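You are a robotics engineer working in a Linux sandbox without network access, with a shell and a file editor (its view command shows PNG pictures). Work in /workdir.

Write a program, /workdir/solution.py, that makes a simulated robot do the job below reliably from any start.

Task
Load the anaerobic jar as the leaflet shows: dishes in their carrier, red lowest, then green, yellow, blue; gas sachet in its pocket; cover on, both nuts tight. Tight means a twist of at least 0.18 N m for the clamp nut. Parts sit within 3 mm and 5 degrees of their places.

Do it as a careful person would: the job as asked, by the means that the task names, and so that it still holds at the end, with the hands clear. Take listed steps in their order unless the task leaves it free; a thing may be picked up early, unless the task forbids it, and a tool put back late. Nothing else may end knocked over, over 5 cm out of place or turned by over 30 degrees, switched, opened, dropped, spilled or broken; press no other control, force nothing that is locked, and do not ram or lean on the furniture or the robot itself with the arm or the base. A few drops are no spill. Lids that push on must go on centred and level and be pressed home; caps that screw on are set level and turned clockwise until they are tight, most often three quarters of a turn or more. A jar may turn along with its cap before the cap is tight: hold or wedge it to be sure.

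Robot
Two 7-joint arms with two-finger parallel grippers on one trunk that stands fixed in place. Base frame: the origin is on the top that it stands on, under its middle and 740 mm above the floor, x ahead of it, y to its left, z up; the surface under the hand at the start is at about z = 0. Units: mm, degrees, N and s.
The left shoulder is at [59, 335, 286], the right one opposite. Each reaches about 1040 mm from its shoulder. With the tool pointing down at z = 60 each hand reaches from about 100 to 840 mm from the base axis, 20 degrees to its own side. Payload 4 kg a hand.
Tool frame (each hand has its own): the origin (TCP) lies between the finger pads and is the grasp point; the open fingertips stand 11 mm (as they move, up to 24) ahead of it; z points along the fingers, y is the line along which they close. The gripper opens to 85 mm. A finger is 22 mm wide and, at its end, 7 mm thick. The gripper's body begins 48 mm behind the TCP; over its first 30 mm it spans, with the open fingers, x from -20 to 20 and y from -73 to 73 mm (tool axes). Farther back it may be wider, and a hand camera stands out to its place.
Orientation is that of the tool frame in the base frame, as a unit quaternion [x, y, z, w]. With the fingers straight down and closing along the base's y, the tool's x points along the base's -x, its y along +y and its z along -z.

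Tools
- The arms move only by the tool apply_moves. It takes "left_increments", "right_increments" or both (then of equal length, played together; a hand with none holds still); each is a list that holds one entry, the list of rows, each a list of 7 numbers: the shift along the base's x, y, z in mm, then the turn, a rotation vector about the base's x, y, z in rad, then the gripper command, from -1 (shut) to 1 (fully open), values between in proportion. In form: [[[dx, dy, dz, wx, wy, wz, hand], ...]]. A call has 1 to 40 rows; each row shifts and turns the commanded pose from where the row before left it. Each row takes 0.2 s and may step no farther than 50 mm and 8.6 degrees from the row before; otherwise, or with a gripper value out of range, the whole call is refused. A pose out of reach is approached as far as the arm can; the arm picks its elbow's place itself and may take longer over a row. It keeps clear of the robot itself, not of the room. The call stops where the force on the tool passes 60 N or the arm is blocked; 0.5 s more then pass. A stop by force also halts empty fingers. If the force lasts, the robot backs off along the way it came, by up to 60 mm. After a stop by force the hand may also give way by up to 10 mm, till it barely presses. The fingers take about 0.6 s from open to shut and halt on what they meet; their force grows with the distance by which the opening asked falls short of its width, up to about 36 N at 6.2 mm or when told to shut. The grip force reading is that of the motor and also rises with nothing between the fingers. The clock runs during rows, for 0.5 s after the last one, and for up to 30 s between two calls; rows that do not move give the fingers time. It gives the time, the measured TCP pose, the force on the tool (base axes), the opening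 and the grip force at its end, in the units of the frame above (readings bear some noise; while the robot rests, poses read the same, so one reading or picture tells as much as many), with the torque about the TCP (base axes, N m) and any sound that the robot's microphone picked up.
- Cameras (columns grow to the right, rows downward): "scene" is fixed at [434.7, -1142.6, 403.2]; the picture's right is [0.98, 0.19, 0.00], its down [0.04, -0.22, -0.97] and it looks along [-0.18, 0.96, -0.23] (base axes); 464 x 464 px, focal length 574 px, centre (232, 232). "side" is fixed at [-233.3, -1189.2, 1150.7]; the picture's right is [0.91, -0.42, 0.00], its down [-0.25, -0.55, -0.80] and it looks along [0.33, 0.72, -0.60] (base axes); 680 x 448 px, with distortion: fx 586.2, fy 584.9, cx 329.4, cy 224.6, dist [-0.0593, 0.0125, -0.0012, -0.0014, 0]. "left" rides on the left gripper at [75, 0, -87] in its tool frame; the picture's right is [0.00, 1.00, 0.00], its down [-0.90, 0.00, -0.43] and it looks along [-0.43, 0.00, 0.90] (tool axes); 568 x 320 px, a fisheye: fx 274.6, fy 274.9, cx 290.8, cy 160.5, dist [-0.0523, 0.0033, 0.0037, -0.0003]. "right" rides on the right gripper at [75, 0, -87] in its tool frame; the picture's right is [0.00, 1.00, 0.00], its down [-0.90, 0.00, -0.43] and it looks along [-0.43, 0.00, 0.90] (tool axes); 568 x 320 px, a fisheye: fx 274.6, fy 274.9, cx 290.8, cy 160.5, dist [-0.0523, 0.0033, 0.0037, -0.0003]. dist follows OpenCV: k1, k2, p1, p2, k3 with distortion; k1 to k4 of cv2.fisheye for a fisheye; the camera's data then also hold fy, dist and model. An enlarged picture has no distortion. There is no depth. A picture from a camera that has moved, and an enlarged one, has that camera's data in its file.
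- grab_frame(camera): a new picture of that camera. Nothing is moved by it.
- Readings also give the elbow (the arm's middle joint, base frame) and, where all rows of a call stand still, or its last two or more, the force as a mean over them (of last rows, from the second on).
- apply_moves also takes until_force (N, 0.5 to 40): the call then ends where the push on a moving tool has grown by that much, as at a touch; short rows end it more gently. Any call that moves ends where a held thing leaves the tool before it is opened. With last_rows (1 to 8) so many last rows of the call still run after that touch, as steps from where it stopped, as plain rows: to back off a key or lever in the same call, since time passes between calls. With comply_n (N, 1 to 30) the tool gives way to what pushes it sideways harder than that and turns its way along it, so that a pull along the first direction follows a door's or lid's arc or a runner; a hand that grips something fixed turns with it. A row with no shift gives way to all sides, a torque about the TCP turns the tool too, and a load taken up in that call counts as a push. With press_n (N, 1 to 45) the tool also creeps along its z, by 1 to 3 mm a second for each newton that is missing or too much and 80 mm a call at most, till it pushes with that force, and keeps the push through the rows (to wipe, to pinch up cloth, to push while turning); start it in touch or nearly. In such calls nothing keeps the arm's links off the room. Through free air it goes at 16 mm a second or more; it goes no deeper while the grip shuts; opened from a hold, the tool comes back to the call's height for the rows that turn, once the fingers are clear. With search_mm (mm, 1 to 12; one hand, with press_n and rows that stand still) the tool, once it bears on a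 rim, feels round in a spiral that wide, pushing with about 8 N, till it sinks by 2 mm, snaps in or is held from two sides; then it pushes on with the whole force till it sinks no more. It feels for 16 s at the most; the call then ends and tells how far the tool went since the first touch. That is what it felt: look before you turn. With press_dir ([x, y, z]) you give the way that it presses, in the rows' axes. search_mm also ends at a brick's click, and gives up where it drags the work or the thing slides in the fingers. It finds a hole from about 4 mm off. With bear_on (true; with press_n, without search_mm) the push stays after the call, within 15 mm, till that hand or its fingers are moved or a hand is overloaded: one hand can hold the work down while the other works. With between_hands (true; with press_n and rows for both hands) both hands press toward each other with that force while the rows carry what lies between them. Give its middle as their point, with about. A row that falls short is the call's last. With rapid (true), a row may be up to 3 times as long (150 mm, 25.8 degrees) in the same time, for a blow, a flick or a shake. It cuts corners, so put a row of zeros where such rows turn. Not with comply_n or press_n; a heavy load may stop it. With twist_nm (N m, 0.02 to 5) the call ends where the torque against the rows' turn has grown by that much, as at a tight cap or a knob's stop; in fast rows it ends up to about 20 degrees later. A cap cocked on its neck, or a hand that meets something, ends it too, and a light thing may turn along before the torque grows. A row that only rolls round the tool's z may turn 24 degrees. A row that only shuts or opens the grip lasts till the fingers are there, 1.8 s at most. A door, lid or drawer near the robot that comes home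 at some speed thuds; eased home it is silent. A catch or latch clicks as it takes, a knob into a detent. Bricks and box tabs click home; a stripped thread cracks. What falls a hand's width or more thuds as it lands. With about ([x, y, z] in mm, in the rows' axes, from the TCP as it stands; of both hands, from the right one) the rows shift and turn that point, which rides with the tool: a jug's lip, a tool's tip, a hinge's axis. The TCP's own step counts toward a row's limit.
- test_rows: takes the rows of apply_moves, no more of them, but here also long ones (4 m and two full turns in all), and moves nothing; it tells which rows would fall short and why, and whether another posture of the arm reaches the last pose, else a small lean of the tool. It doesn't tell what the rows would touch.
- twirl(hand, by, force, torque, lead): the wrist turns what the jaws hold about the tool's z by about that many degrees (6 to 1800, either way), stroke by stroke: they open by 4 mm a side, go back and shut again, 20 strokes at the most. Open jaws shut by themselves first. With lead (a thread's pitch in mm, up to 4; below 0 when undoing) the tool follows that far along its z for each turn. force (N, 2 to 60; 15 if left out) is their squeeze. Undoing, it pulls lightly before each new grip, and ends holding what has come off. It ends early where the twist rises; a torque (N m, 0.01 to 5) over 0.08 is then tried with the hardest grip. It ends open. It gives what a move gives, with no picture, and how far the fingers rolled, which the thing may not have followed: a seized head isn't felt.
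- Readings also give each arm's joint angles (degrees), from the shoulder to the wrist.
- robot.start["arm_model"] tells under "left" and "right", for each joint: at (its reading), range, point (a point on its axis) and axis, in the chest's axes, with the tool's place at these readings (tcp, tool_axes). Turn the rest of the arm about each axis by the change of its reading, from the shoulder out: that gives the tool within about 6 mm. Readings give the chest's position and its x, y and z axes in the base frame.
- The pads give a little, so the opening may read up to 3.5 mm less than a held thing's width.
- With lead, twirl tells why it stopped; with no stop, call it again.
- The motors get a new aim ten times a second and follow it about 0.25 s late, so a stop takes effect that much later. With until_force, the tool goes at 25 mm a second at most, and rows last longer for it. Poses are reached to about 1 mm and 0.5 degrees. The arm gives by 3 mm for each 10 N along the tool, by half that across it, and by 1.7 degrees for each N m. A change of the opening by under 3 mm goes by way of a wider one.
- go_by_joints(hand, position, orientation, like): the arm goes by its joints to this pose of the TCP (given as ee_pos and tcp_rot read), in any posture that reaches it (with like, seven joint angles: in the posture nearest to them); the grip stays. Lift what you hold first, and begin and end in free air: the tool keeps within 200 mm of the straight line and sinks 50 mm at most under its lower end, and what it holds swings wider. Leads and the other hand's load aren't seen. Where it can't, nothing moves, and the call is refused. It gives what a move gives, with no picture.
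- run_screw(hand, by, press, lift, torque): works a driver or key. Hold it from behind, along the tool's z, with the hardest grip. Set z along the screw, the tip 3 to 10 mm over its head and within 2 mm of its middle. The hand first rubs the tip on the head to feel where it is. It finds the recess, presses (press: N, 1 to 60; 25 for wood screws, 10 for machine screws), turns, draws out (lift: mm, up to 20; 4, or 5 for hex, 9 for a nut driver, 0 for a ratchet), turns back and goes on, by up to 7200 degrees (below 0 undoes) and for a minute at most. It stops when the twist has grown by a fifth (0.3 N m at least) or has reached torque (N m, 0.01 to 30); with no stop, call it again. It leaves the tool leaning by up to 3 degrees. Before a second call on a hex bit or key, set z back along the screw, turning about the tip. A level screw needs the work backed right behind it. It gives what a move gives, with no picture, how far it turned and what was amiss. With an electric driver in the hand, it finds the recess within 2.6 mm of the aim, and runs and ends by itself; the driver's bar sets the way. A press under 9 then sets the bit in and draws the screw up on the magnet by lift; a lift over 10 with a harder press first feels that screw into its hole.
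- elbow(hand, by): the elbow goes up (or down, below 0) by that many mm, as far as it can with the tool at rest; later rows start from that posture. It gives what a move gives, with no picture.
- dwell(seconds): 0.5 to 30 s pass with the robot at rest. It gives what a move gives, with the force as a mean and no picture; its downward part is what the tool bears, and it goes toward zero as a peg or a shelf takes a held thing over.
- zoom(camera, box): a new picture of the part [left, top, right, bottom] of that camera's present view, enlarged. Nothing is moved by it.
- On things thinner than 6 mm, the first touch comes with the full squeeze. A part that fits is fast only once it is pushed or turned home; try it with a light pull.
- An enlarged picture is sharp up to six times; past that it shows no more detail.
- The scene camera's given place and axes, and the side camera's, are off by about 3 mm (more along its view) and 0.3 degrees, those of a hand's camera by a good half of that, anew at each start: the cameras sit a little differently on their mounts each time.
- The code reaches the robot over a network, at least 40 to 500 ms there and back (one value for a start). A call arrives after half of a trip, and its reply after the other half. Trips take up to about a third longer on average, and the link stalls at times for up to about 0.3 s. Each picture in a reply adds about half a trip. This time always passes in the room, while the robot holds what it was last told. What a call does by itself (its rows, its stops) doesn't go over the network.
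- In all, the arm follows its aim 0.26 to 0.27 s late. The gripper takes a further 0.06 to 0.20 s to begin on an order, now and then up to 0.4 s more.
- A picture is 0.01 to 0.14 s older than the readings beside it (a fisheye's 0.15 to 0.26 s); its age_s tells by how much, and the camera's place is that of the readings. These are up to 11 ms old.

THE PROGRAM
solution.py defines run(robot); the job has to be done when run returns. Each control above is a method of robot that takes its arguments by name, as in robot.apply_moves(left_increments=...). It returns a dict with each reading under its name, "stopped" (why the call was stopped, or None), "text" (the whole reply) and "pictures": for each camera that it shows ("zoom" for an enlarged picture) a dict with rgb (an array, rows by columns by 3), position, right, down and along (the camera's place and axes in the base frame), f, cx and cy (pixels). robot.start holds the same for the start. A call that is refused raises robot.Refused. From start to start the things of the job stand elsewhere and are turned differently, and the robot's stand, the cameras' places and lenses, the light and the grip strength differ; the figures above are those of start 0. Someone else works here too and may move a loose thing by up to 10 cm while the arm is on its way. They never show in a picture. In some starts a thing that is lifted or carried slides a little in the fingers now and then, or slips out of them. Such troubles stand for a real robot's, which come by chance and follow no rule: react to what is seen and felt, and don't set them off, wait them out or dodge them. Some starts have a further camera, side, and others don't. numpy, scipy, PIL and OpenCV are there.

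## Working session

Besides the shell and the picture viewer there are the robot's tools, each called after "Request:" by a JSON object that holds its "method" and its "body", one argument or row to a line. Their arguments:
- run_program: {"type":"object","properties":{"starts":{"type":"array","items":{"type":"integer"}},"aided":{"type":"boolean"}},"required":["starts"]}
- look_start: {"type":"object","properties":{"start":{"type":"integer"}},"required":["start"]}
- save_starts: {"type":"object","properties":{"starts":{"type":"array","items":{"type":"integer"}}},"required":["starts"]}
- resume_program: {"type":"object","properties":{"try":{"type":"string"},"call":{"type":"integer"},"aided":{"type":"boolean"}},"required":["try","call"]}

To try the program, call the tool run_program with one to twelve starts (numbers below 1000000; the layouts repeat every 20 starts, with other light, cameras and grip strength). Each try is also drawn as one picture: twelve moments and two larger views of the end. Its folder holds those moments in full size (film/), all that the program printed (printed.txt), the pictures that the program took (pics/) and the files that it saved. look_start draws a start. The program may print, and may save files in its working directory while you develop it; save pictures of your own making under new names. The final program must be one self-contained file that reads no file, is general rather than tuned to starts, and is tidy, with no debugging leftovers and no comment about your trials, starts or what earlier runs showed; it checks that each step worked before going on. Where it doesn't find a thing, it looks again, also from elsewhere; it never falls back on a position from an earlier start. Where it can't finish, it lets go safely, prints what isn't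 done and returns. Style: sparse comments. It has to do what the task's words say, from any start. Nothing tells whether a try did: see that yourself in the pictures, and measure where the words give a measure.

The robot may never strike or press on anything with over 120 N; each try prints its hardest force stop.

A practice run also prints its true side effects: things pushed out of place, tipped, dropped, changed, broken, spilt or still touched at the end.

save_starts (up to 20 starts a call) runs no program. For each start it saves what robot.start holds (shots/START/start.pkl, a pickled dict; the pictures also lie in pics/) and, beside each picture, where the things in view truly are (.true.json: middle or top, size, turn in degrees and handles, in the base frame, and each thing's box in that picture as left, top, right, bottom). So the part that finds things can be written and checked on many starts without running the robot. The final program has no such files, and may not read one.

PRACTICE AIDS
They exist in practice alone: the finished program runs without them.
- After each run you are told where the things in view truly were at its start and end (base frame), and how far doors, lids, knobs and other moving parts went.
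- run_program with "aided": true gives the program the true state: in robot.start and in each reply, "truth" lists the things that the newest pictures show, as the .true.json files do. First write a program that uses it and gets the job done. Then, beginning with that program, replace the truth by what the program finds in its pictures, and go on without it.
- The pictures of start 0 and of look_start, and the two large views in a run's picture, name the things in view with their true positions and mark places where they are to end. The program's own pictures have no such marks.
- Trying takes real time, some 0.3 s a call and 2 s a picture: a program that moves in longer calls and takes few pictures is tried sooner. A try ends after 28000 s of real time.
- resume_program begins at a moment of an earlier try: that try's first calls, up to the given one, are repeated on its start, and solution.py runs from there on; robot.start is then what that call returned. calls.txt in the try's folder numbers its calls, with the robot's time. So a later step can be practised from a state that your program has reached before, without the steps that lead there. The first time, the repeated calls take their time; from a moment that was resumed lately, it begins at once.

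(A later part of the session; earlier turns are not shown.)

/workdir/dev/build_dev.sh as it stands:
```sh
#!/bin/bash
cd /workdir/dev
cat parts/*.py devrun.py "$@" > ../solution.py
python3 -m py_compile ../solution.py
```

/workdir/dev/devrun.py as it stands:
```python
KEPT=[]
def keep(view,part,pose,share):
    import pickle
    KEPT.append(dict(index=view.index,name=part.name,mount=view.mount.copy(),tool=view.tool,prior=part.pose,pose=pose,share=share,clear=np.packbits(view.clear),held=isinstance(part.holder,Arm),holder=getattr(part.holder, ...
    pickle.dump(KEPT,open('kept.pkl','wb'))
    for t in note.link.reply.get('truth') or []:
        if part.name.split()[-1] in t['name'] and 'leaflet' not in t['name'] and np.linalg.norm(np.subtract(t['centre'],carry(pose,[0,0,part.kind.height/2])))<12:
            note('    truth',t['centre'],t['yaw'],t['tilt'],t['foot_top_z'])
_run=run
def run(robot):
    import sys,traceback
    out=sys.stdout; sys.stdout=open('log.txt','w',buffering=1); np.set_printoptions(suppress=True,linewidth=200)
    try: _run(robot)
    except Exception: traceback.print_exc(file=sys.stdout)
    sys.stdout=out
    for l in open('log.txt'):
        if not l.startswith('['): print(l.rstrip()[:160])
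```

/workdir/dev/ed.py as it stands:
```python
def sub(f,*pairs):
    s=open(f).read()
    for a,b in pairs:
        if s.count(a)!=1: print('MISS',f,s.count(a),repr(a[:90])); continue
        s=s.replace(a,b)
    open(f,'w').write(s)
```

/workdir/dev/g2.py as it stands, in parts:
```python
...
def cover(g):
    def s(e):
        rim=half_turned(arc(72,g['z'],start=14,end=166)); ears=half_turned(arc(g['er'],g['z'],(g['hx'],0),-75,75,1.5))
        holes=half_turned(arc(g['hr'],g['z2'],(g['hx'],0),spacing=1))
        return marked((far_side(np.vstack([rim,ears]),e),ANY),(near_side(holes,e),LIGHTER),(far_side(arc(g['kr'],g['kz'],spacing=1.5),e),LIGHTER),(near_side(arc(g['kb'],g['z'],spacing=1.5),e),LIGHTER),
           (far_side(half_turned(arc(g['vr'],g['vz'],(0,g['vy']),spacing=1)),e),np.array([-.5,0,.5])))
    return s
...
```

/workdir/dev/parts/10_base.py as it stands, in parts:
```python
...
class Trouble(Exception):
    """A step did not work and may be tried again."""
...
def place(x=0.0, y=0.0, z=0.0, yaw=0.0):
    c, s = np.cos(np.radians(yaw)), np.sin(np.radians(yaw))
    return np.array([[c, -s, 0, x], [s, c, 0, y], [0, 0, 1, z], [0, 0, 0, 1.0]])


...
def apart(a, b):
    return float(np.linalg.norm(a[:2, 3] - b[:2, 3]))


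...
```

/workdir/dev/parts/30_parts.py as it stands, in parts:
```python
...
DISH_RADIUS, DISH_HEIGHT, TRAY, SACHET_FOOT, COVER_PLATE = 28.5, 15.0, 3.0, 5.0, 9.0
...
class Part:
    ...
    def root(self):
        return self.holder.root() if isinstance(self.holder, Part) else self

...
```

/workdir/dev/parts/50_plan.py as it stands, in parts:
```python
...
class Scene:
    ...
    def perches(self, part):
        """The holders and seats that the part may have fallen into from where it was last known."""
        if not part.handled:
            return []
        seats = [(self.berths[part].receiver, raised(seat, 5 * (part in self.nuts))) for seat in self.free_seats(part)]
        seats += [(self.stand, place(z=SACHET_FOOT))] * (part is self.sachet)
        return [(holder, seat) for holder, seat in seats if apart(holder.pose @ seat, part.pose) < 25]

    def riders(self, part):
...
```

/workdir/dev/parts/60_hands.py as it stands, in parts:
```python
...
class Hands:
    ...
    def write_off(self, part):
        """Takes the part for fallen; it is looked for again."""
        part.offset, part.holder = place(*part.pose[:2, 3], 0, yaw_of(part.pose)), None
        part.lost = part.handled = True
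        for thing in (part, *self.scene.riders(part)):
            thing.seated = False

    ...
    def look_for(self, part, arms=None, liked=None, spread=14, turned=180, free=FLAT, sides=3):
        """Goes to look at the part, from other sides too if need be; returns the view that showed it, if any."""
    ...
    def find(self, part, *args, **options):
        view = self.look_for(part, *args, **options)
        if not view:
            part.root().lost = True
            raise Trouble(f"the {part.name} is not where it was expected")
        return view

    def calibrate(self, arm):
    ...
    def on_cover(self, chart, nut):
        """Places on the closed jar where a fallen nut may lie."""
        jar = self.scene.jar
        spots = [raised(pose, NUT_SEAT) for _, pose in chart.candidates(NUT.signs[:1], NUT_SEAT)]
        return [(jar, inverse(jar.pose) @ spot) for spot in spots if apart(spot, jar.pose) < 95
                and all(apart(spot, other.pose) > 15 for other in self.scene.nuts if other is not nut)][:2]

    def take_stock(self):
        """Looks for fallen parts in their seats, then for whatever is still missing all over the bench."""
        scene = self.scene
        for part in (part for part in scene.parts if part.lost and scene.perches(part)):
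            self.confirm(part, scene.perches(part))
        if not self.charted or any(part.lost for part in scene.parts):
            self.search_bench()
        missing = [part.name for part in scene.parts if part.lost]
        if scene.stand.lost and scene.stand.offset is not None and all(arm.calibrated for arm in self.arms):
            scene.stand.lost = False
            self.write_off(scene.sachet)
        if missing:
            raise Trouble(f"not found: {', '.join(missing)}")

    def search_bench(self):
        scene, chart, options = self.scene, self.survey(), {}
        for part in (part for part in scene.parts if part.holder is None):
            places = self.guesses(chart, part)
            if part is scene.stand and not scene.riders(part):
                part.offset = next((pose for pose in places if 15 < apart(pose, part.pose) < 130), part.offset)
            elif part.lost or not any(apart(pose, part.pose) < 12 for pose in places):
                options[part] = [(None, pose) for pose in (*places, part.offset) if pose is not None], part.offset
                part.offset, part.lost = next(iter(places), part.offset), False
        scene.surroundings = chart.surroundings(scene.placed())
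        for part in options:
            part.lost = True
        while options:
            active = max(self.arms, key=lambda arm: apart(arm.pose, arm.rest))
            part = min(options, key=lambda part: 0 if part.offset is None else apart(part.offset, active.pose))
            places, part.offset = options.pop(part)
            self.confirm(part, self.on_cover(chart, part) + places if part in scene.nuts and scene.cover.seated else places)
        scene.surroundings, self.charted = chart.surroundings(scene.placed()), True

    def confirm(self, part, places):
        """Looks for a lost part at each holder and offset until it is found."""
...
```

```bash
cd /workdir/dev; python3 - <<'E'
from ed import sub
sub('parts/60_hands.py',
("""        view = self.look_for(part, *args, **options)
        if not view:
            part.root().lost = True
            raise Trouble(f"the {part.name} is not where it was expected")
        return view
""","""        view, root = self.look_for(part, *args, **options), part.root()
        if view:
            return view
        if part in self.scene.berths and root not in (part, self.scene.stand) and self.look_for(root, spread=8, turned=6):
            self.write_off(part)
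        else:
            root.lost = True
        raise Trouble(f"the {part.name} is not where it was expected")
"""),
("""        for part in (part for part in scene.parts if part.lost and scene.perches(part)):
            self.confirm(part, scene.perches(part))
""","""        for part in (part for part in scene.parts if part.lost):
            self.confirm(part, [(holder, seat) for holder, seat in scene.perches(part) if apart(holder.pose @ seat, part.pose) < 25])
"""),
("""            part = min(options, key=lambda part: 0 if part.offset is None else apart(part.offset, active.pose))
            places, part.offset = options.pop(part)
            self.confirm(part, self.on_cover(chart, part) + places if part in scene.nuts and scene.cover.seated else places)
""","""            part = min(options, key=lambda part: 0 if part is scene.jar or part.offset is None else apart(part.offset, active.pose))
            places, part.offset = options.pop(part)
            self.confirm(part, self.on_cover(chart, part) + places + scene.perches(part))
"""),
("""        jar = self.scene.jar
        spots = [raised""","""        jar = self.scene.jar
        if nut not in self.scene.nuts or not self.scene.cover.seated:
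            return []
        spots = [raised"""))
sub('parts/50_plan.py',
('''        """The holders and seats that the part may have fallen into from where it was last known."""''','''        """The holders and seats that the part may have fallen into."""'''),
("""        seats += [(self.stand, place(z=SACHET_FOOT))] * (part is self.sachet)
        return [(holder, seat) for holder, seat in seats if apart(holder.pose @ seat, part.pose) < 25]
""","""        return seats + [(self.stand, place(z=SACHET_FOOT))] * (part is self.sachet)
"""))
E
sed -n '/def perches/,/def riders/p' parts/50_plan.py;  ./build_dev.sh; (CHAOS=1 timeout 550 python3 mock.py 0 1 2 3 4 5 6 7 8 9 20 21 22 23 24 > /tmp/m_a.txt 2>&1 & CHAOS=1 timeout 550 python3 mock.py 10 11 12 13 14 15 16 17 18 19 25 26 27 28 29 > /tmp/m_b.txt 2>&1; wait); cat /tmp/m_a.txt /tmp/m_b.txt | grep -vE "^Trying|^The jar" | cut -c1-120
```

```text
    def perches(self, part):
        """The holders and seats that the part may have fallen into."""
        if not part.handled:
            return []
        seats = [(self.berths[part].receiver, raised(seat, 5 * (part in self.nuts))) for seat in self.free_seats(part)]
        return seats + [(self.stand, place(z=SACHET_FOOT))] * (part is self.sachet)

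    def riders(self, part):
== 0
   True 1413 s 156 pics 972 calls 5 detours 0 14 ['slip red dish', 'moved second nut', 'slip green dish', 'moved first n
== 1
   True 1226 s 125 pics 823 calls 3 detours 0 18 ['moved second nut', 'slip blue dish', 'slip first nut', 'slip second n
== 2
   True 1696 s 177 pics 1136 calls 4 detours 0 24 ['slip red dish', 'slip yellow dish', 'slip yellow dish', 'slip blue d
== 3
   True 984 s 93 pics 640 calls 1 detours 0 12 ['moved second nut', 'moved second nut', 'moved sachet stand', 'moved sac
== 4
   True 1645 s 171 pics 1138 calls 7 detours 0 26 ['slip yellow dish', 'slip yellow dish', 'slip yellow dish', 'moved co
== 5
   True 1023 s 94 pics 661 calls 2 detours 0 12 ['moved green dish', 'slip yellow dish', 'moved sachet stand', 'moved sa
== 6
   True 1865 s 223 pics 1306 calls 2 detours 2 22 ['moved sachet stand', 'slip carrier', 'moved blue dish', 'moved sache
== 7
   True 1075 s 97 pics 692 calls 4 detours 0 15 ['slip green dish', 'moved first nut', 'slip second nut']
== 8
   True 1171 s 107 pics 758 calls 5 detours 0 18 ['moved yellow dish', 'slip green dish', 'slip green dish', 'slip blue 
== 9
   True 1328 s 143 pics 888 calls 1 detours 0 20 ['moved carrier', 'moved first nut', 'moved cover', 'moved jar', 'moved
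== 20
   True 1191 s 126 pics 802 calls 4 detours 0 15 ['slip red dish', 'slip red dish', 'slip red dish', 'moved jar', 'slip 
== 21
   True 1095 s 105 pics 715 calls 3 detours 0 12 ['moved blue dish', 'slip red dish', 'moved cover', 'moved cover', 'sli
== 22
   True 1225 s 117 pics 802 calls 6 detours 0 22 ['slip green dish', 'moved second nut', 'slip blue dish', 'slip first n
== 23
   True 1004 s 94 pics 655 calls 1 detours 0 14 ['slip first nut', 'moved jar']
== 24
   True 1117 s 104 pics 733 calls 6 detours 0 12 ['slip yellow dish', 'slip yellow dish', 'slip yellow dish', 'moved sac
== 10
   True 1067 s 104 pics 696 calls 1 detours 0 10 ['moved red dish', 'slip blue dish', 'moved second nut', 'moved second 
== 11
   True 1293 s 131 pics 852 calls 6 detours 0 20 ['moved carrier', 'slip red dish', 'slip red dish', 'slip red dish', 's
== 12
   True 1708 s 193 pics 1218 calls 2 detours 0 29 ['moved blue dish', 'moved sachet stand', 'moved jar', 'moved jar', 's
== 13
   True 1695 s 161 pics 1163 calls 4 detours 0 22 ['moved yellow dish', 'slip green dish', 'slip green dish', 'slip yell
== 14
   True 1483 s 146 pics 1012 calls 0 detours 1 21 ['slip green dish', 'moved first nut', 'slip blue dish', 'slip cover',
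== 15
   True 1194 s 118 pics 783 calls 6 detours 0 15 ['moved jar', 'slip red dish', 'moved blue dish', 'moved blue dish', 'm
== 16
Not done: the yellow dish is not in its place; the blue dish is not in its place; the carrier is not in its place; the s
   False 1199 s 163 pics 852 calls 1 detours 0 14 ['moved yellow dish', 'moved blue dish', 'slip red dish', 'moved carri
== 17
   True 1583 s 165 pics 1099 calls 4 detours 0 19 ['slip red dish', 'slip green dish', 'moved first nut', 'moved jar', '
== 18
   True 1312 s 134 pics 887 calls 1 detours 0 17 ['moved first nut', 'slip carrier', 'slip yellow dish', 'moved jar']
== 19
   True 1688 s 194 pics 1162 calls 2 detours 0 19 ['slip green dish', 'slip yellow dish', 'moved carrier', 'slip yellow 
== 25
   True 1608 s 175 pics 1088 calls 2 detours 0 19 ['slip carrier', 'slip red dish', 'slip cover', 'slip cover', 'moved s
== 26
   True 1140 s 105 pics 742 calls 2 detours 2 15 ['slip carrier', 'slip green dish', 'moved second nut', 'slip yellow di
== 27
   True 1048 s 86 pics 692 calls 3 detours 0 13 ['moved jar', 'moved sachet stand']
== 28
   True 2295 s 264 pics 1602 calls 6 detours 0 34 ['moved yellow dish', 'slip red dish', 'slip red dish', 'moved first n
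== 29
Not done: the yellow dish is not in its place; the blue dish is not in its place; the carrier is not in its place; the s
   False 622 s 98 pics 453 calls 1 detours 0 7 ['moved carrier', 'moved cover', 'moved second nut']
```

```bash
cd /workdir/dev; grep -vE "elbow| at \[|lower|guesses" /tmp/mocklog29.txt | tail -32 | cut -c1-200; grep guesses /tmp/mocklog29.txt | tail -9 | cut -c1-200; echo ......; grep -vE "elbow| at \[|lower|guesses" /tmp/mocklog16.txt | tail -50 | cut -c1-200; grep -A14 "== 16" /tmp/m_b.txt | cut -c1-400
```

```text
[96 123s] plan red dish 0.85 ('left', 0)
[107 142s] closed 56.2 [0.0, 0.0, 0.0] 0.1 [435.2, 400.0, 23.79, -150.0, 0.0]
[108 143s] aim red dish [0.0, 0.0, 3.0, -0.0, 0.0] [2.64]
[115 154s] in hand red dish pic 27 moved [0.0, 0.0, 0.0] [-0.0, -0.0, -0.0] share 0.9
[122 167s]    STOP apply_moves force
[122 167s] left red dish -0.0
[126 172s] seated red dish [0.0, 0.0, 0.0, 0.0, 0.0]
[126 172s] plan green dish 0.85 ('left', 0)
[134 184s] closed 56.2 [0.0, 0.0, 0.0] 0.1 [462.0, 278.9, 23.79, 179.0, 0.0]
[135 185s] aim green dish [0.0, 0.0, 18.0, -0.0, 0.0] [2.64]
[142 195s] in hand green dish pic 31 moved [0.0, 0.0, 0.0] [-0.0, 0.0, -0.0] share 0.9
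[149 208s]    STOP apply_moves force
[149 208s] left green dish -0.0
[153 213s] seated green dish [-0.0, -0.0, 0.0, 0.0, 0.0]
[153 213s] plan yellow dish -1.0 None
[153 213s] detour 0.69 ('left', -28) [340.0, 360.0, 0.0, -150.0, 0.0]
[161 225s] closed 56.2 [0.0, 0.0, 0.0] 0.1 [230.24, 267.97, 26.63, -174.0, 28.0]
[165 231s] in hand yellow dish pic 34 moved [-0.0, 0.0, 0.0] [-0.0, 0.0, -0.0] share 0.9
[168 236s]    STOP apply_moves force
[170 239s] plan yellow dish 0.89 ('left', 0)
[178 251s] closed 56.2 [0.0, 0.0, 0.0] 0.1 [343.0, 354.8, 23.79, 120.0, 0.0]
[179 252s] aim yellow dish [0.0, 0.0, 33.0, -0.0, 0.0] [2.74]
[185 259s] in hand yellow dish pic 37 moved [0.0, 0.0, 0.0] [-0.0, 0.0, -0.0] share 0.9
[192 271s]    STOP apply_moves force
[192 271s] left yellow dish -0.0
Trying again: the carrier is not where it was expected.
Trying again: not found: carrier.
Trying again: not found: carrier.
Trying again: not found: carrier.
Trying again: not found: carrier.
Trying again: not found: carrier.
Not done: the yellow dish is not in its place; the blue dish is not in its place; the carrier is not in its place; the sachet is not in its place; the cover is not in its place; the first nut is not i
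[387 530s] guesses carrier []
[387 530s] guesses sachet stand [(1.0, [274.0, -186.0])]
[436 598s] guesses jar [(1.0, [461.0, 82.0])]
[436 598s] guesses cover [(1.0, [465.9305776511931, -134.25200667907617])]
[436 598s] guesses blue dish [(1.0, [288.0, -35.0])]
[436 598s] guesses first nut [(1.0, [172.0, 71.0]), (1.0, [180.43521558128435, -31.865894525959888])]
[436 598s] guesses second nut [(1.0, [180.43521558128435, -31.865894525959888])]
[436 598s] guesses carrier []
[436 598s] guesses sachet stand [(1.0, [274.0, -186.0])]
......
[511 714s]    STOP apply_moves force
[523 729s] closed 56.2 [0.0, 0.0, 0.0] 0.0 [273.03, 174.16, 56.79, -167.7, 0.0]
[529 739s] in hand yellow dish pic 106 moved [0.0, 0.0, 0.0] [0.0, 0.0, -0.0] share 0.9
[532 744s]    STOP apply_moves force
[544 760s] closed 56.2 [0.0, 0.0, 0.0] 0.0 [273.03, 174.16, 41.79, 12.3, 0.0]
[549 770s] in hand green dish pic 109 moved [0.0, 0.0, 0.0] [0.0, 0.0, -0.0] share 0.9
[552 775s]    STOP apply_moves force
[567 800s] closed 56.2 [0.0, 0.0, 0.0] 0.1 [273.03, 174.16, 26.79, 12.3, 0.0]
[573 813s] in hand red dish pic 112 moved [-0.0, 0.0, 0.0] [0.0, 0.0, 0.0] share 0.9
[576 818s]    STOP apply_moves force
[578 820s] plan red dish 0.53 ('right', 0)
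[585 829s] closed 56.2 [0.0, 0.0, 0.0] 0.1 [157.0, 194.8, 23.79, -120.0, 0.0]
[586 831s] aim red dish [0.0, 0.0, 3.0, -0.0, 0.0] [1.79]
[592 839s] in hand red dish pic 115 moved [0.0, -0.0, 0.0] [0.0, 0.0, 0.0] share 0.9
[599 852s]    STOP apply_moves force
[599 852s] left red dish 0.0
[603 857s] seated red dish [-0.0, 0.0, 0.0, 0.0, 0.0]
[603 857s] plan green dish 0.55 ('left', 0)
[614 878s] closed 56.2 [0.0, 0.0, 0.0] 0.0 [380.0, 386.0, 23.79, -90.0, 0.0]
[615 879s] aim green dish [0.0, 0.0, 18.0, -0.0, 0.0] [1.81]
[621 887s] in hand green dish pic 119 moved [0.0, 0.0, 0.0] [-0.0, 0.0, -0.0] share 0.9
[628 899s]    STOP apply_moves force
[628 899s] left green dish 0.0
[632 904s] seated green dish [-0.0, 0.0, 0.0, 0.0, 0.0]
[632 904s] plan yellow dish 0.65 ('left', 0)
[640 916s] closed 56.2 [0.0, 0.0, 0.0] 0.0 [160.0, 74.0, 23.79, 90.0, 0.0]
[641 917s] aim yellow dish [0.0, 0.0, 33.0, -0.0, 0.0] [2.13]
[643 919s]    STOP apply_moves left
Trying again: the yellow dish slipped out of the fingers.
[688 976s] plan yellow dish 0.65 ('left', 0)
[695 986s] closed 56.2 [0.0, 0.0, 0.0] 0.0 [160.0, 74.0, 23.79, 90.0, 0.0]
[696 988s] aim yellow dish [0.0, 0.0, 33.0, -0.0, 0.0] [2.13]
[698 989s]    STOP apply_moves left
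Trying again: the yellow dish slipped out of the fingers.
[734 1036s] plan yellow dish 0.65 ('left', 0)
[745 1054s] closed 56.2 [0.0, 0.0, 0.0] 0.0 [160.0, 74.0, 23.79, 90.0, 0.0]
[746 1056s] aim yellow dish [0.0, 0.0, 33.0, -0.0, 0.0] [2.13]
[748 1058s]    STOP apply_moves left
Trying again: the yellow dish slipped out of the fingers.
[784 1101s] plan yellow dish 0.65 ('left', 0)
[795 1120s] closed 56.2 [0.0, 0.0, 0.0] 0.0 [160.0, 74.0, 23.79, 90.0, 0.0]
[796 1121s] aim yellow dish [0.0, 0.0, 33.0, -0.0, 0.0] [2.13]
[798 1123s]    STOP apply_moves left
Trying again: the yellow dish slipped out of the fingers.
[834 1168s] plan yellow dish 0.65 ('left', 0)
[845 1187s] closed 56.2 [0.0, 0.0, 0.0] 0.0 [160.0, 74.0, 23.79, 90.0, 0.0]
[846 1188s] aim yellow dish [0.0, 0.0, 33.0, -0.0, 0.0] [2.13]
[848 1190s]    STOP apply_moves left
Trying again: the yellow dish slipped out of the fingers.
Not done: the yellow dish is not in its place; the blue dish is not in its place; the carrier is not in its place; the sachet is not in its place; the cover is not in its place; the first nut is not i
== 16
Trying again: not found: yellow dish.
Trying again: the red dish slipped out of the fingers.
Trying again: the carrier is not where it was expected.
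Trying again: the yellow dish slipped out of the fingers.
Trying again: the carrier slipped out of the fingers.
Trying again: the yellow dish slipped out of the fingers.
Trying again: the yellow dish slipped out of the fingers.
Trying again: the yellow dish slipped out of the fingers.
Trying again: the yellow dish slipped out of the fingers.
Trying again: the yellow dish slipped out of the fingers.
Not done: the yellow dish is not in its place; the blue dish is not in its place; the carrier is not in its place; the sachet is not in its place; the cover is 
   False 1199 s 163 pics 852 calls 1 detours 0 14 ['moved yellow dish', 'moved blue dish', 'slip red dish', 'moved carrier', 'slip yellow dish', 'moved second nut', 'slip carrier', 'moved cover', 'moved blue dish', 'slip yellow dish', 'slip yellow dish', 'slip yellow dish', 'slip yellow dish', 'slip yellow dish']
== 17
Trying again: the red dish slipped out of the fingers.
```

```bash
cd /workdir/runs/022_start49; ls; grep -vE " at \[|lower|guesses|elbow" log.txt | grep -n -A26 "plan carrier" | cut -c1-190 | head -60; cat printed.txt | tail; ls film
```

```text
calls.txt
film
film.png
kept.pkl
log.txt
pics
printed.txt
solution.py
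71:[223 326s] plan carrier 0.93 ('right', 0)
72-[231 342s] match carrier pic 43 [314.33, 146.93, 0.0, -174.53, 0.0] share 0.96 [0.96, 0.95, 0.53, 0.47] was [313.88, 147.06, 0.0, -174.21, 0.0]
73-[235 348s] closed 10.8 [-0.6, -0.5, 0.1] 23.9 [317.1, 112.6, 107.3, -174.27, 0.26]
74-[236 349s] aim carrier [0.0, -14.2, 8.0, -0.0, 0.0] [2.89]
75-[238 351s]    STOP apply_moves stopped in row 8 (right hand): the held thing left the tool; the commanded pose is now the measured one
76-Trying again: the carrier slipped out of the fingers.
77-[276 399s] match carrier pic 52 [321.63, 98.87, 0.0, -172.07, 0.0] share 0.7 [0.43, 0.7, 0.49, 0.46] was [324.0, 99.0, 0.0, 0.0, 0.0]
78:[276 399s] plan carrier 0.93 ('right', 0)
79-[283 414s] match carrier pic 53 [321.56, 98.61, 0.0, -173.02, 0.0] share 0.66 [0.66, 0.66, 0.51, 0.35] was [321.63, 98.87, 0.0, -172.07, 0.0]
80-[287 419s] closed 10.6 [-0.5, -0.2, 0.3] 24.1 [326.0, 63.8, 106.6, -172.66, 0.11]
81-[288 420s] aim carrier [0.0, -14.2, 8.0, -0.0, 0.0] [2.87]
82-[291 424s] match jar pic 54 [459.94, 85.03, 0.0, -95.01, 0.0] share 0.97 [0.96, 0.97, 0.32, 0.33] was [459.77, 84.71, 0.0, -95.01, 0.0]
83-[294 427s] in hand carrier pic 55 moved [6.7, -0.07, 1.45] [-0.01, -0.56, 0.28] share 0.59
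84-[298 437s]    STOP apply_moves stopped in row 4 (right hand): the force on the tool changed by as much as was asked; the commanded pose now l
85-[298 437s] left carrier 7.9
86-Trying again: the carrier did not come to its seat.
87-[299 443s] aim carrier [0.0, -14.2, 8.0, -0.0, 0.0] [2.87]
88-[302 445s] match jar pic 56 [459.89, 84.88, 0.0, -94.94, 0.0] share 0.96 [0.96, 0.95, 0.59, 0.69] was [459.94, 85.03, 0.0, -95.01, 0.0]
89-[305 448s] in hand carrier pic 57 moved [7.02, -0.08, 0.82] [-0.12, -0.61, -0.03] share 0.61
90-[310 460s]    STOP apply_moves stopped in row 8 (right hand): the force on the tool changed by as much as was asked; the commanded pose now l
91-[310 460s] left carrier -1.13
92-[314 464s] match jar pic 58 [459.56, 84.7, 0.0, -95.06, 0.0] share 0.83 [0.83, 0.83, 0.27, 0.82] was [459.89, 84.88, 0.0, -94.94, 0.0]
93-[314 464s] match carrier pic 58 [448.35, 89.84, 8.0, -109.6, 0.0] share 0.63 [0.39, 0.63, 0.25, 0.29] was [445.42, 85.95, 8.0, -95.06, 0.0]
94-[314 464s] seated carrier [-4.13, 2.58, 0.0, -14.54, 0.0]
95-Trying again: the carrier does not sit right.
96:[314 464s] plan carrier 0.88 ('left', 0)
97-[321 478s] match carrier pic 59 [448.09, 90.02, 7.76, -108.61, 0.0] share 0.7 [0.7, 0.54, 0.47, 0.5] was [448.35, 89.84, 8.0, -109.6, 0.0]
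98-[325 483s] closed 10.9 [0.1, -1.2, 2.6] 23.5 [481.4, 79.1, 116.5, 71.77, 0.36]
99-[326 484s] aim carrier [0.0, -14.2, 8.0, -0.0, 0.0] [2.94]
100-[329 488s] match jar pic 60 [459.54, 84.71, 0.0, -94.98, 0.0] share 0.98 [0.98, 0.98, 0.74, 0.98] was [459.56, 84.7, 0.0, -95.06, 0.0]
101-[332 490s] in hand carrier pic 61 moved [-0.91, -1.5, -4.81] [0.07, -2.4, -4.24] share 0.6
102-[336 500s]    STOP apply_moves stopped in row 5 (left hand): the force on the tool changed by as much as was asked; the commanded pose now li
103-[336 500s] left carrier 7.43
104-Trying again: the carrier did not come to its seat.
105-[341 513s] in hand carrier pic 62 moved [-0.39, -0.66, 1.18] [-0.34, 0.77, 0.28] share 0.54
106-[343 517s]    STOP apply_moves stopped in row 3 (left hand): the force on the tool changed by as much as was asked; the commanded pose now li
107-Trying again: something is in the way of the carrier.
108-[347 527s] in hand carrier pic 63 moved [-3.17, 0.71, 3.5] [0.24, 1.04, 3.32] share 0.53
109-[349 530s]    STOP apply_moves stopped in row 3 (left hand): the force on the tool changed by as much as was asked; the commanded pose now li
110-Trying again: something is in the way of the carrier.
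111-[353 540s] in hand carrier pic 64 moved [-1.21, -0.39, 1.03] [-0.15, 1.76, 1.5] share 0.51
112-[355 544s]    STOP apply_moves stopped in row 3 (left hand): the force on the tool changed by as much as was asked; the commanded pose now li
113-Trying again: something is in the way of the carrier.
114-[359 554s] in hand carrier pic 65 moved [-1.18, -0.71, 0.98] [-0.07, 1.81, 1.49] share 0.5
115-[361 558s]    STOP apply_moves stopped in row 4 (left hand): the force on the tool changed by as much as was asked; the commanded pose now li
116-While clearing away: something is in the way of the carrier.
117-[367 574s] in hand carrier pic 66 moved [-3.02, 0.8, 3.74] [0.07, 0.55, 4.01] share 0.51
118-[369 577s]    STOP apply_moves stopped in row 3 (left hand): the force on the tool changed by as much as was asked; the commanded pose now li
119-While clearing away: something is in the way of the carrier.
120-[373 587s] in hand carrier pic 67 moved [-2.61, 0.94, 4.08] [0.2, 0.43, 4.08] share 0.52
121-[375 591s]    STOP apply_moves stopped in row 3 (left hand): the force on the tool changed by as much as was asked; the commanded pose now li
122-While clearing away: something is in the way of the carrier.
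Trying again: something is in the way of the carrier.
Trying again: something is in the way of the carrier.
Trying again: something is in the way of the carrier.
While clearing away: something is in the way of the carrier.
While clearing away: something is in the way of the carrier.
While clearing away: something is in the way of the carrier.
While clearing away: something is in the way of the carrier.
While clearing away: something is in the way of the carrier.
While clearing away: something is in the way of the carrier.
Not done: the carrier is not in its place; the sachet is not in its place; the cover is not in its place; the first nut is not in its place; the second nut is n
00_0s.png
01_37s.png
02_69s.png
03_92s.png
04_115s.png
05_147s.png
06_200s.png
07_247s.png
08_310s.png
09_387s.png
10_509s.png
11_628s.png
```

```bash
cd /workdir/dev; ./build_dev.sh tip_test.py
```

```text
(no output)
```

Request:
{"method": "run_program", "body": {
  "starts": [3],
  "aided": true
}}

```text
start 3: the program ran to its end; ended at 717 s after 405 calls; force stops 0; side effects: none; picture: runs/027_start3/film.png
truly, at the start (base frame, mm): anaerobic jar middle [348.0, -30.0, 69.0], turned -172.0 degrees; dish carrier middle [135.0, -27.0, 50.0], turned 130.0 degrees; culture dish middle [374.0, 326.0, 8.0], turned -109.0 degrees; culture dish middle [264.0, 164.0, 8.0], turned -3.0 degrees; culture dish middle [25.0, 175.0, 8.0], turned 38.0 degrees; culture dish middle [211.0, -234.0, 8.0], turned -66.0 degrees; gas sachet middle [167.0, -338.0, 53.0], turned -95.0 degrees; jar cover middle [378.0, -325.0, 18.0], turned -56.0 degrees; clamp nut middle [307.0, 102.0, 9.0], turned -165.0 degrees; clamp nut middle [154.0, 71.0, 9.0], turned 120.0 degrees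; jar leaflet middle [648.0, -134.0, 133.0], turned -91.0 degrees
truly, at the end (base frame, mm): anaerobic jar middle [348.0, -30.0, 69.0], turned -172.0 degrees; dish carrier middle [135.0, -27.0, 50.0], turned 130.0 degrees; culture dish middle [374.0, 326.0, 8.0], turned -109.0 degrees; culture dish middle [264.0, 164.0, 8.0], turned -3.0 degrees; culture dish middle [25.0, 175.0, 8.0], turned 38.0 degrees; culture dish middle [211.0, -234.0, 8.0], turned -66.0 degrees; gas sachet middle [353.0, -70.0, 56.0], turned 8.0 degrees; jar cover middle [378.0, -325.0, 18.0], turned -56.0 degrees; clamp nut middle [440.0, 141.0, 9.0], turned -174.0 degrees; clamp nut middle [154.0, 71.0, 9.0], turned 120.0 degrees; jar leaflet middle [648.0, -134.0, 133.0], turned -91.0 degrees; sachet stand middle [167.0, -338.0, 15.0], turned -95.0 degrees; float bell middle [320.0, -510.0, 18.0], turned -90.0 degrees; silicone bung middle [240.0, -590.0, 16.0], turned -90.0 degrees
UPRIGHT first nut
UPRIGHT sachet
```

```bash
cd /workdir/runs/027_start3; grep -vE "lower|elbow " log.txt | cut -c1-230; grep -E "elbow" log.txt | grep -oE " y -?[0-9.]+" | sort -k2 -n | sed -n '1p;$p'
```

```text
[3 7s] unwound [279.5, 399.9, 400.6, 89.84, 0.26] [-7.6, -11.7, 7.9, 99.4, 1.4, 92.3, 105.4]
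[4 10s] unwound [279.7, -400.0, 400.1, -90.08, 0.32] [-4.6, -12.2, 9.9, 99.8, 2.0, 91.9, 104.4]
[8 17s] match jar pic 1 [348.3, -29.56, 2.7, -171.73, 0.0] share 0.95 [0.95, 0.95, 0.6, 0.95] 0 was [348.0, -30.0, 0.0, -172.0, 0.0]
[8 17s]     truth [348.0, -30.0, 69.0] -172.0 0 [0.0, 138.0]
[12 23s] match jar pic 2 [347.9, -30.6, 2.24, -171.75, 0.0] share 0.97 [0.97, 0.97, 0.21, 0.97] 0 was [348.3, -29.56, 0.0, -171.73, 0.0]
[12 23s]     truth [348.0, -30.0, 69.0] -172.0 0 [0.0, 138.0]
[16 29s] match jar pic 3 [348.81, -30.95, 2.54, -171.68, 0.0] share 0.93 [0.93, 0.93, 0.93, 0.23] 0 was [347.9, -30.6, 0.0, -171.75, 0.0]
[16 29s]     truth [348.0, -30.0, 69.0] -172.0 0 [0.0, 138.0]
[16 29s] calibrated left [-0.45, -0.36, 2.23, 0.12, -0.03, -0.0] [348.36, -30.45, 0.0, -171.8, 0.0] 0.94
[23 44s] match jar pic 4 [349.77, -32.32, -3.54, -171.85, 0.0] share 0.87 [0.87, 0.87, 0.87, 0.29] 0 was [348.36, -30.45, 0.0, -171.8, 0.0]
[23 44s]     truth [348.0, -30.0, 69.0] -172.0 0 [0.0, 138.0]
[27 50s] match jar pic 5 [346.55, -30.62, -3.29, -171.6, 0.0] share 0.88 [0.24, 0.87, 0.88, 0.41] 0 was [349.77, -32.32, 0.0, -171.85, 0.0]
[27 50s]     truth [348.0, -30.0, 69.0] -172.0 0 [0.0, 138.0]
[31 56s] match jar pic 6 [349.45, -28.57, -3.55, -171.63, 0.0] share 0.95 [0.27, 0.95, 0.95, 0.3] 0 was [346.55, -30.62, 0.0, -171.6, 0.0]
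[31 56s]     truth [348.0, -30.0, 69.0] -172.0 0 [0.0, 138.0]
[31 56s] calibrated right [1.41, 2.04, -3.31, 0.17, 0.17, 0.06] [348.59, -30.52, 0.0, -171.62, 0.0] 0.94
[31 56s] plan first nut 0.16 ('right', 55)
[31 56s] detour 0.48 ('left', -14) [540.0, 260.0, 0.0, 0.0, 0.0]
[39 76s] match first nut pic 7 [307.45, 100.85, 0.0, -135.23, 0.0] share 0.98 [0.98, 0.98, 0.98] 0 was [307.0, 102.0, 0.0, -135.0, 0.0]
[39 76s]     truth [307.0, 102.0, 9.0] -165.0 0 [0.0, 17.0]
[42 81s] grip at [307.8, 107.1, 31.0, -89.96, 13.81] err [0.32, 0.42, -1.04] [-0.19, 0.32, -0.27]
[43 83s] closed 24.7 [-0.2, -0.6, 0.6] 34.5 [307.9, 107.0, 31.4, -89.96, 13.81]
[49 96s]     truth [539.0, 259.0, 48.0] -28.0 1 [39.0, 57.0]
[49 96s] in hand first nut pic 8 moved [0.11, -0.12, -0.21] [-0.03, -0.63, -1.09] share 1.0
[56 107s]    STOP apply_moves stopped in row 6 (left hand): the force on the tool changed by as much as was asked; the commanded pose now li
[58 110s] plan first nut 0.6 ('left', -35)
[68 129s] match first nut pic 9 [539.71, 259.1, 0.0, 91.78, 0.0] share 0.98 [0.98, 0.98, 0.21, 0.32] 0 was [540.0, 260.0, 0.0, 90.0, 0.0]
[68 129s]     truth [539.0, 259.0, 9.0] -28.0 0 [0.0, 17.0]
[71 134s] grip at [537.0, 243.8, 24.1, -103.23, 54.96] err [0.7, -0.75, -0.23] [0.05, 0.07, 0.01]
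[72 136s] closed 24.0 [0.3, 0.1, -0.3] 33.7 [536.2, 244.7, 24.2, -103.23, 54.96]
[81 152s]     truth [380.0, 199.0, 51.0] -151.0 90 [35.0, 68.0]
[81 152s] in hand first nut pic 10 moved [1.01, 0.08, 1.66] [-0.12, -2.47, 4.18] share 0.81
[84 158s]    STOP apply_moves stopped in row 6 (left hand): the force on the tool changed by as much as was asked; the commanded pose now li
[90 165s] match first nut pic 11 [382.78, 197.82, -0.0, -57.72, 0.0] share 0.94 [0.37, 0.93, 0.93, 0.94] 1 was [380.0, 200.0, 0.0, -60.0, 0.0]
[90 165s]     truth [382.0, 199.0, 12.0] -147.0 90 [-5.0, 29.0]
[90 165s] plan first nut -1.0 None
[90 165s] detour 0.46 ('left', 0) [500.0, 320.0, 0.0, 90.0, 0.0]
[93 170s] match first nut pic 12 [382.64, 197.85, -0.0, -57.84, 0.0] share 0.95 [0.95, 0.95, 0.91, 0.45] 1 was [382.78, 197.82, -0.0, -57.72, 0.0]
[93 170s]     truth [382.0, 199.0, 12.0] -147.0 90 [-5.0, 29.0]
[96 176s] grip at [382.4, 197.7, 25.9, 122.0, 0.0] err [-0.24, -0.15, 0.3] [0.0, 0.0, 0.15]
[97 177s] closed 24.1 [0.8, -1.0, -0.3] 33.6 [382.4, 197.8, 25.8, 122.0, 0.0]
[102 187s]     truth [500.0, 319.0, 53.0] 1.0 90 [35.0, 70.0]
[102 187s] in hand first nut pic 13 moved [0.16, 0.18, -1.69] [-0.02, 0.19, 0.16] share 0.91
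[105 193s]    STOP apply_moves stopped in row 4 (left hand): the force on the tool changed by as much as was asked; the commanded pose now li
[107 196s] plan first nut 0.55 ('left', -35)
[112 204s] match first nut pic 14 [500.37, 318.77, 0.0, 89.57, 0.0] share 0.79 [0.78, 0.79, 0.46, 0.26] 1 was [500.0, 320.0, 0.0, 90.0, 0.0]
[112 204s]     truth [500.0, 319.0, 12.0] 0.0 90 [-5.0, 29.0]
[115 209s] grip at [500.2, 298.6, 24.3, -90.44, 54.36] err [-0.03, -0.72, 0.37] [0.64, 0.14, 0.0]
[116 211s] closed 24.1 [0.4, -1.4, 0.4] 33.5 [500.2, 298.5, 24.4, -90.44, 54.36]
[126 227s]     truth [381.0, 201.0, 49.0] -127.0 179 [40.0, 57.0]
[126 227s] in hand first nut pic 15 moved [-0.39, 0.09, -1.36] [-0.05, 1.3, -1.19] share 0.81
[129 233s]    STOP apply_moves stopped in row 3 (left hand): the force on the tool changed by as much as was asked; the commanded pose now li
[136 242s] match first nut pic 16 [379.65, 201.17, 0.0, -82.99, 0.0] share 0.98 [0.97, 0.97, 0.98, 0.75] 2 was [380.0, 200.0, 0.0, -60.0, 0.0]
[136 242s]     truth [379.0, 202.0, 9.0] -128.0 180 [0.0, 17.0]
[168 288s] guesses jar [(0.99, [351.0, -30.0]), (0.08, [696.0, -495.0]), (0.08, [576.0, -540.0]), (0.07, [717.0, -513.0]), (0.05, [597.0, -510.0])]
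[168 288s] guesses cover [(1.01, [381.0, -321.0]), (0.06, [651.0, -462.0]), (0.05, [609.0, -93.0]), (0.03, [579.0, -264.0])]
[168 288s] guesses red dish [(1.04, [375.0, 324.0]), (0.21, [381.0, 195.0]), (0.07, [249.0, 6.0]), (0.07, [246.0, 39.0]), (0.07, [249.0, -81.0])]
[168 288s] guesses green dish [(0.94, [267.0, 165.0])]
[168 288s] guesses yellow dish [(0.92, [33.0, 174.0]), (0.21, [318.0, -510.0]), (0.07, [381.0, 198.0])]
[168 288s] guesses blue dish [(0.75, [216.0, -234.0])]
[168 288s] guesses first nut [(0.36, [381.0, 189.0]), (0.36, [381.0, 189.0]), (0.36, [381.0, 189.0]), (0.16, [402.0, 81.0]), (0.16, [402.0, 81.0])]
[168 288s] guesses second nut [(1.04, [156.0, 72.0]), (0.22, [261.0, -3.0]), (0.2, [246.0, 30.0]), (0.11, [246.0, -111.0]), (0.1, [264.0, -69.0])]
[168 288s] guesses carrier [(1.02, [141.0, -24.0]), (0.11, [672.0, 63.0]), (0.11, [717.0, 63.0]), (0.11, [555.0, -435.0]), (0.08, [567.0, -87.0])]
[168 288s] guesses sachet stand [(1.03, [171.0, -339.0]), (0.07, [489.0, 519.0]), (0.05, [330.0, 516.0])]
[174 302s] match first nut pic 25 [379.56, 201.02, 0.0, -22.99, 0.0] share 0.96 [0.1, 0.56, 0.53, 0.25, 0.23, 0.5, 0.48, 0.45, 0.23, 0.95, 0.96, 0.38] 2 was [381.0, 189.0, 0.0, 0.0, 0.0]
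[174 302s]     truth [379.0, 202.0, 9.0] -128.0 180 [0.0, 17.0]
[174 302s] plan first nut 0.32 ('left', -35)
[174 302s] detour 0.33 ('left', 0) [540.0, 280.0, 0.0, 60.0, 0.0]
[177 308s] match first nut pic 26 [379.84, 201.64, 0.0, 66.88, 0.0] share 0.92 [0.92, 0.92, 0.92, 0.38] 2 was [379.56, 201.02, 0.0, 67.01, 0.0]
[177 308s]     truth [379.0, 202.0, 9.0] -128.0 180 [0.0, 17.0]
[180 313s] grip at [379.7, 201.7, 26.0, 66.74, 0.26] err [-0.14, 0.06, 0.4] [-0.25, -0.03, 0.13]
[181 314s] closed 24.8 [-0.3, 0.1, 0.4] 33.8 [379.8, 201.7, 26.1, 66.74, 0.16]
[185 322s]     truth [540.0, 279.0, 49.0] -136.0 180 [40.0, 57.0]
[185 322s] in hand first nut pic 27 moved [-0.34, 0.38, -0.84] [-0.0, 2.05, 0.47] share 0.95
[188 328s]    STOP apply_moves stopped in row 5 (left hand): the force on the tool changed by as much as was asked; the commanded pose now li
[190 331s] plan first nut 0.43 ('left', 55)
[200 350s] match first nut pic 28 [540.95, 279.81, 0.0, -96.57, 0.0] share 0.95 [0.95, 0.95, 0.45, 0.29] 2 was [540.0, 280.0, 0.0, -90.0, 0.0]
[203 356s] grip at [539.4, 265.2, 24.4, -96.5, 55.32] err [0.11, -0.16, 0.07] [-0.3, 0.2, -0.08]
[204 357s] closed 25.8 [-0.3, 0.2, -0.3] 33.6 [539.5, 265.1, 24.7, -96.5, 55.32]
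[213 372s]     truth [379.0, 199.0, 52.0] 31.0 90 [34.0, 70.0]
[213 372s] in hand first nut pic 29 moved [0.22, -0.08, 0.42] [-0.01, -1.19, -0.19] share 0.99
[216 378s]    STOP apply_moves stopped in row 5 (left hand): the force on the tool changed by as much as was asked; the commanded pose now li
[223 387s] match first nut pic 30 [376.41, 195.59, 0.0, 119.02, 0.0] share 0.83 [0.39, 0.83, 0.78, 0.39] 1 was [380.0, 200.0, 0.0, 120.0, 0.0]
[223 387s]     truth [376.0, 196.0, 12.0] 30.0 90 [-5.0, 29.0]
[223 387s] plan first nut -1.0 None
[223 387s] detour 0.5 ('left', 0) [380.0, 140.0, 0.0, 180.0, 0.0]
[226 394s] match first nut pic 31 [376.37, 195.97, 0.0, 118.3, 0.0] share 0.81 [0.81, 0.81, 0.44, 0.35] 1 was [376.41, 195.59, 0.0, 119.02, 0.0]
[226 394s]     truth [376.0, 196.0, 12.0] 30.0 90 [-5.0, 29.0]
[229 399s] grip at [376.6, 195.1, 26.1, 117.9, 0.11] err [0.23, -0.87, 0.5] [0.1, -0.06, 0.41]
[230 400s] closed 23.9 [-0.8, -0.3, 0.8] 33.8 [376.2, 195.3, 25.9, 117.9, 0.41]
[234 407s]     truth [380.0, 141.0, 52.0] 90.0 90 [35.0, 70.0]
[234 407s] in hand first nut pic 32 moved [-1.04, 0.06, 0.02] [0.01, 1.23, 1.88] share 0.71
[237 413s]    STOP apply_moves stopped in row 6 (left hand): the force on the tool changed by as much as was asked; the commanded pose now li
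[239 416s] plan first nut 0.56 ('right', -35)
[249 437s] match first nut pic 33 [379.96, 140.6, 0.0, -174.08, 0.0] share 0.81 [0.79, 0.81, 0.8, 0.78] 1 was [380.0, 140.0, 0.0, 180.0, 0.0]
[249 437s]     truth [380.0, 140.0, 12.0] 92.0 90 [-5.0, 29.0]
[252 442s] grip at [363.9, 139.5, 27.5, 5.76, 34.84] err [-0.22, 0.54, -0.05] [0.02, -0.16, 0.15]
[253 444s] closed 24.3 [0.3, -0.1, -0.1] 34.2 [363.9, 139.3, 27.1, 5.73, 34.83]
[263 463s]     truth [441.0, 140.0, 47.0] -172.0 2 [38.0, 57.0]
[263 463s] in hand first nut pic 34 moved [-0.14, -0.16, 1.64] [0.05, -0.65, -3.44] share 0.77
[269 473s]    STOP apply_moves stopped in row 6 (right hand): the force on the tool changed by as much as was asked; the commanded pose now l
[275 481s] match first nut pic 35 [440.28, 140.68, 0.0, 5.46, 0.0] share 1.0 [1.0, 1.0, 0.99, 0.69] 0 was [440.0, 140.0, 0.0, -0.0, 0.0]
[275 481s]     truth [440.0, 141.0, 9.0] -174.0 0 [0.0, 17.0]
UPRIGHT first nut
[275 481s] plan sachet 0.68 ('right', -28)
[279 490s] match sachet pic 36 [168.03, -338.32, 5.0, 84.68, 0.0] share 0.99 [0.99, 0.99, 0.84, 0.58] 0 was [167.0, -338.0, 5.0, 85.0, 0.0]
[279 490s]     truth [167.0, -338.0, 53.0] -95.0 0 [5.0, 100.0]
[282 495s] grip at [184.4, -340.3, 107.8, 174.44, 27.94] err [-0.21, -0.44, -0.24] [-0.03, 0.07, 0.25]
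[283 497s] closed 40.3 [0.1, -0.4, -0.9] 33.9 [184.4, -340.2, 107.8, 174.44, 27.94]
[323 561s] guesses jar [(0.99, [351.0, -30.0]), (0.08, [387.0, 0.0]), (0.08, [618.0, -528.0]), (0.08, [597.0, -504.0]), (0.07, [576.0, -540.0])]
[323 561s] guesses cover [(1.0, [381.0, -321.0]), (0.05, [642.0, -462.0]), (0.03, [579.0, -264.0]), (0.03, [591.0, -108.0]), (0.03, [579.0, -462.0])]
[323 561s] guesses red dish [(1.04, [378.0, 324.0]), (0.07, [240.0, -81.0]), (0.07, [237.0, -117.0]), (0.07, [240.0, -3.0]), (0.06, [243.0, 66.0])]
[323 561s] guesses green dish [(0.88, [267.0, 165.0])]
[323 561s] guesses yellow dish [(0.93, [33.0, 174.0]), (0.2, [321.0, -513.0]), (0.04, [318.0, -228.0]), (0.04, [282.0, -174.0])]
[323 561s] guesses blue dish [(0.73, [216.0, -231.0])]
[323 561s] guesses first nut [(1.04, [441.0, 141.0]), (0.15, [393.0, 81.0]), (0.12, [237.0, -111.0]), (0.11, [255.0, -6.0]), (0.1, [255.0, -69.0])]
[323 561s] guesses second nut [(1.04, [156.0, 72.0]), (0.22, [255.0, -6.0]), (0.18, [234.0, 36.0]), (0.12, [237.0, -111.0]), (0.12, [231.0, -39.0])]
[323 561s] guesses carrier [(1.02, [141.0, -24.0]), (0.11, [690.0, 63.0]), (0.1, [711.0, -423.0]), (0.08, [555.0, -435.0]), (0.07, [561.0, -90.0])]
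[323 561s] guesses sachet stand [(1.04, [168.0, -342.0]), (0.07, [516.0, 522.0]), (0.05, [360.0, 519.0])]
[323 561s] guesses sachet [(0.77, [303.0, -204.0]), (0.65, [198.0, -312.0]), (0.46, [66.0, 174.0]), (0.42, [531.0, -411.0]), (0.41, [78.0, 519.0])]
[329 574s] match sachet pic 45 [299.07, -206.55, 0.0, 126.53, 0.0] share 0.9 [0.2, 0.33, 0.36, 0.32, 0.05, 0.66, 0.9, 0.75] 1 was [303.0, -204.0, 0.0, 0.0, 0.0]
[329 574s] plan sachet -1.0 None
[329 574s] detour 0.53 ('right', -14) [460.0, 240.0, 0.0, -60.0, 0.0]
[333 585s] match sachet pic 46 [298.63, -205.78, 0.0, -53.43, 0.0] share 0.76 [0.76, 0.76, 0.6, 0.47] 1 was [299.07, -206.55, 0.0, -53.47, 0.0]
[333 585s]     truth [299.0, -206.0, 4.0] -144.0 90 [0.0, 8.0]
[336 590s] grip at [302.1, -210.4, 26.5, 126.44, 14.23] err [0.2, -0.21, 0.32] [-0.28, -0.02, 0.13]
[337 591s] closed 40.0 [-0.4, 0.5, 0.1] 33.9 [301.9, -210.3, 26.5, 126.44, 14.23]
[342 602s]     truth [461.0, 239.0, 45.0] -150.0 90 [40.0, 49.0]
[342 602s] in hand sachet pic 47 moved [-0.08, -0.16, -0.73] [-0.07, 0.73, 0.01] share 0.81
[345 608s]    STOP apply_moves stopped in row 6 (right hand): the force on the tool changed by as much as was asked; the commanded pose now l
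[347 611s] plan sachet 0.69 ('left', -35)
[356 631s] match sachet pic 48 [458.32, 241.51, 0.0, -59.68, 0.0] share 0.82 [0.82, 0.82, 0.68, 0.81] 1 was [460.0, 240.0, 0.0, -60.0, 0.0]
[356 631s]     truth [460.0, 240.0, 4.0] -150.0 90 [0.0, 8.0]
[359 635s] grip at [474.8, 212.5, 25.8, 120.43, 35.28] err [-0.7, 0.36, -0.6] [-0.13, -0.33, -0.11]
[360 637s] closed 40.1 [0.2, -0.7, 0.1] 33.8 [475.0, 212.5, 26.7, 120.39, 35.23]
[370 654s]     truth [560.0, 300.0, 89.0] 0.0 1 [42.0, 137.0]
[370 654s] in hand sachet pic 49 moved [0.06, 0.21, -1.69] [-0.19, 1.27, 0.5] share 0.81
[373 660s]    STOP apply_moves stopped in row 6 (left hand): the force on the tool changed by as much as was asked; the commanded pose now li
[379 668s] match sachet pic 50 [560.03, 299.84, 0.0, 179.95, 0.0] share 0.89 [0.89, 0.89, 0.8, 0.81] 0 was [560.0, 300.0, 0.0, 180.0, 0.0]
[379 668s]     truth [559.0, 299.0, 48.0] 0.0 0 [0.0, 95.0]
UPRIGHT sachet
[379 668s] plan sachet 0.84 ('left', 0)
[383 676s] match sachet pic 51 [559.34, 298.79, 0.0, -179.03, 0.0] share 0.92 [0.92, 0.91, 0.78, 0.7] 0 was [560.03, 299.84, 0.0, 179.95, 0.0]
[383 676s]     truth [559.0, 299.0, 48.0] 0.0 0 [0.0, 95.0]
[386 681s] grip at [558.8, 304.7, 106.1, 90.97, 0.32] err [-0.44, -0.09, 0.41] [-0.0, 0.32, -0.0]
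[387 683s] closed 40.2 [0.2, -0.3, 0.7] 33.5 [559.0, 304.7, 106.4, 90.97, 0.32]
[388 685s] aim sachet [0.0, 39.0, 8.0, -0.0, 0.0] [2.61, 0.41]
[392 692s] match jar pic 52 [348.43, -30.78, 0.0, -171.72, 0.0] share 0.95 [0.94, 0.94, 0.27, 0.95] 0 was [348.59, -30.52, 0.0, -171.62, 0.0]
[392 692s]     truth [348.0, -30.0, 69.0] -172.0 0 [0.0, 138.0]
[395 696s]     truth [353.0, -69.0, 198.0] 8.0 0 [150.0, 245.0]
[395 696s] in hand sachet pic 53 moved [-2.33, 0.12, 2.82] [0.16, 0.36, 1.03] share 0.81
[401 711s]    STOP apply_moves stopped in row 10 (left hand): the force on the tool changed by as much as was asked; the commanded pose now l
[401 711s] left sachet -2.7
[405 716s] match jar pic 54 [348.11, -30.59, 0.0, -171.71, 0.0] share 0.84 [0.83, 0.83, 0.84, 0.27] 0 was [348.43, -30.78, 0.0, -171.72, 0.0]
[405 716s]     truth [348.0, -30.0, 69.0] -172.0 0 [0.0, 138.0]
[405 716s] match sachet pic 54 [353.48, -71.03, 8.0, -171.43, 0.0] share 0.96 [0.96, 0.96, 0.82, 0.82] 0 was [353.74, -69.19, 8.0, -171.71, 0.0]
[405 716s]     truth [353.0, -70.0, 56.0] 8.0 0 [8.0, 103.0]
[405 716s] seated sachet [0.52, 1.79, 0.0, 0.28, 0.0]
 y -427.2
 y 431.5
```

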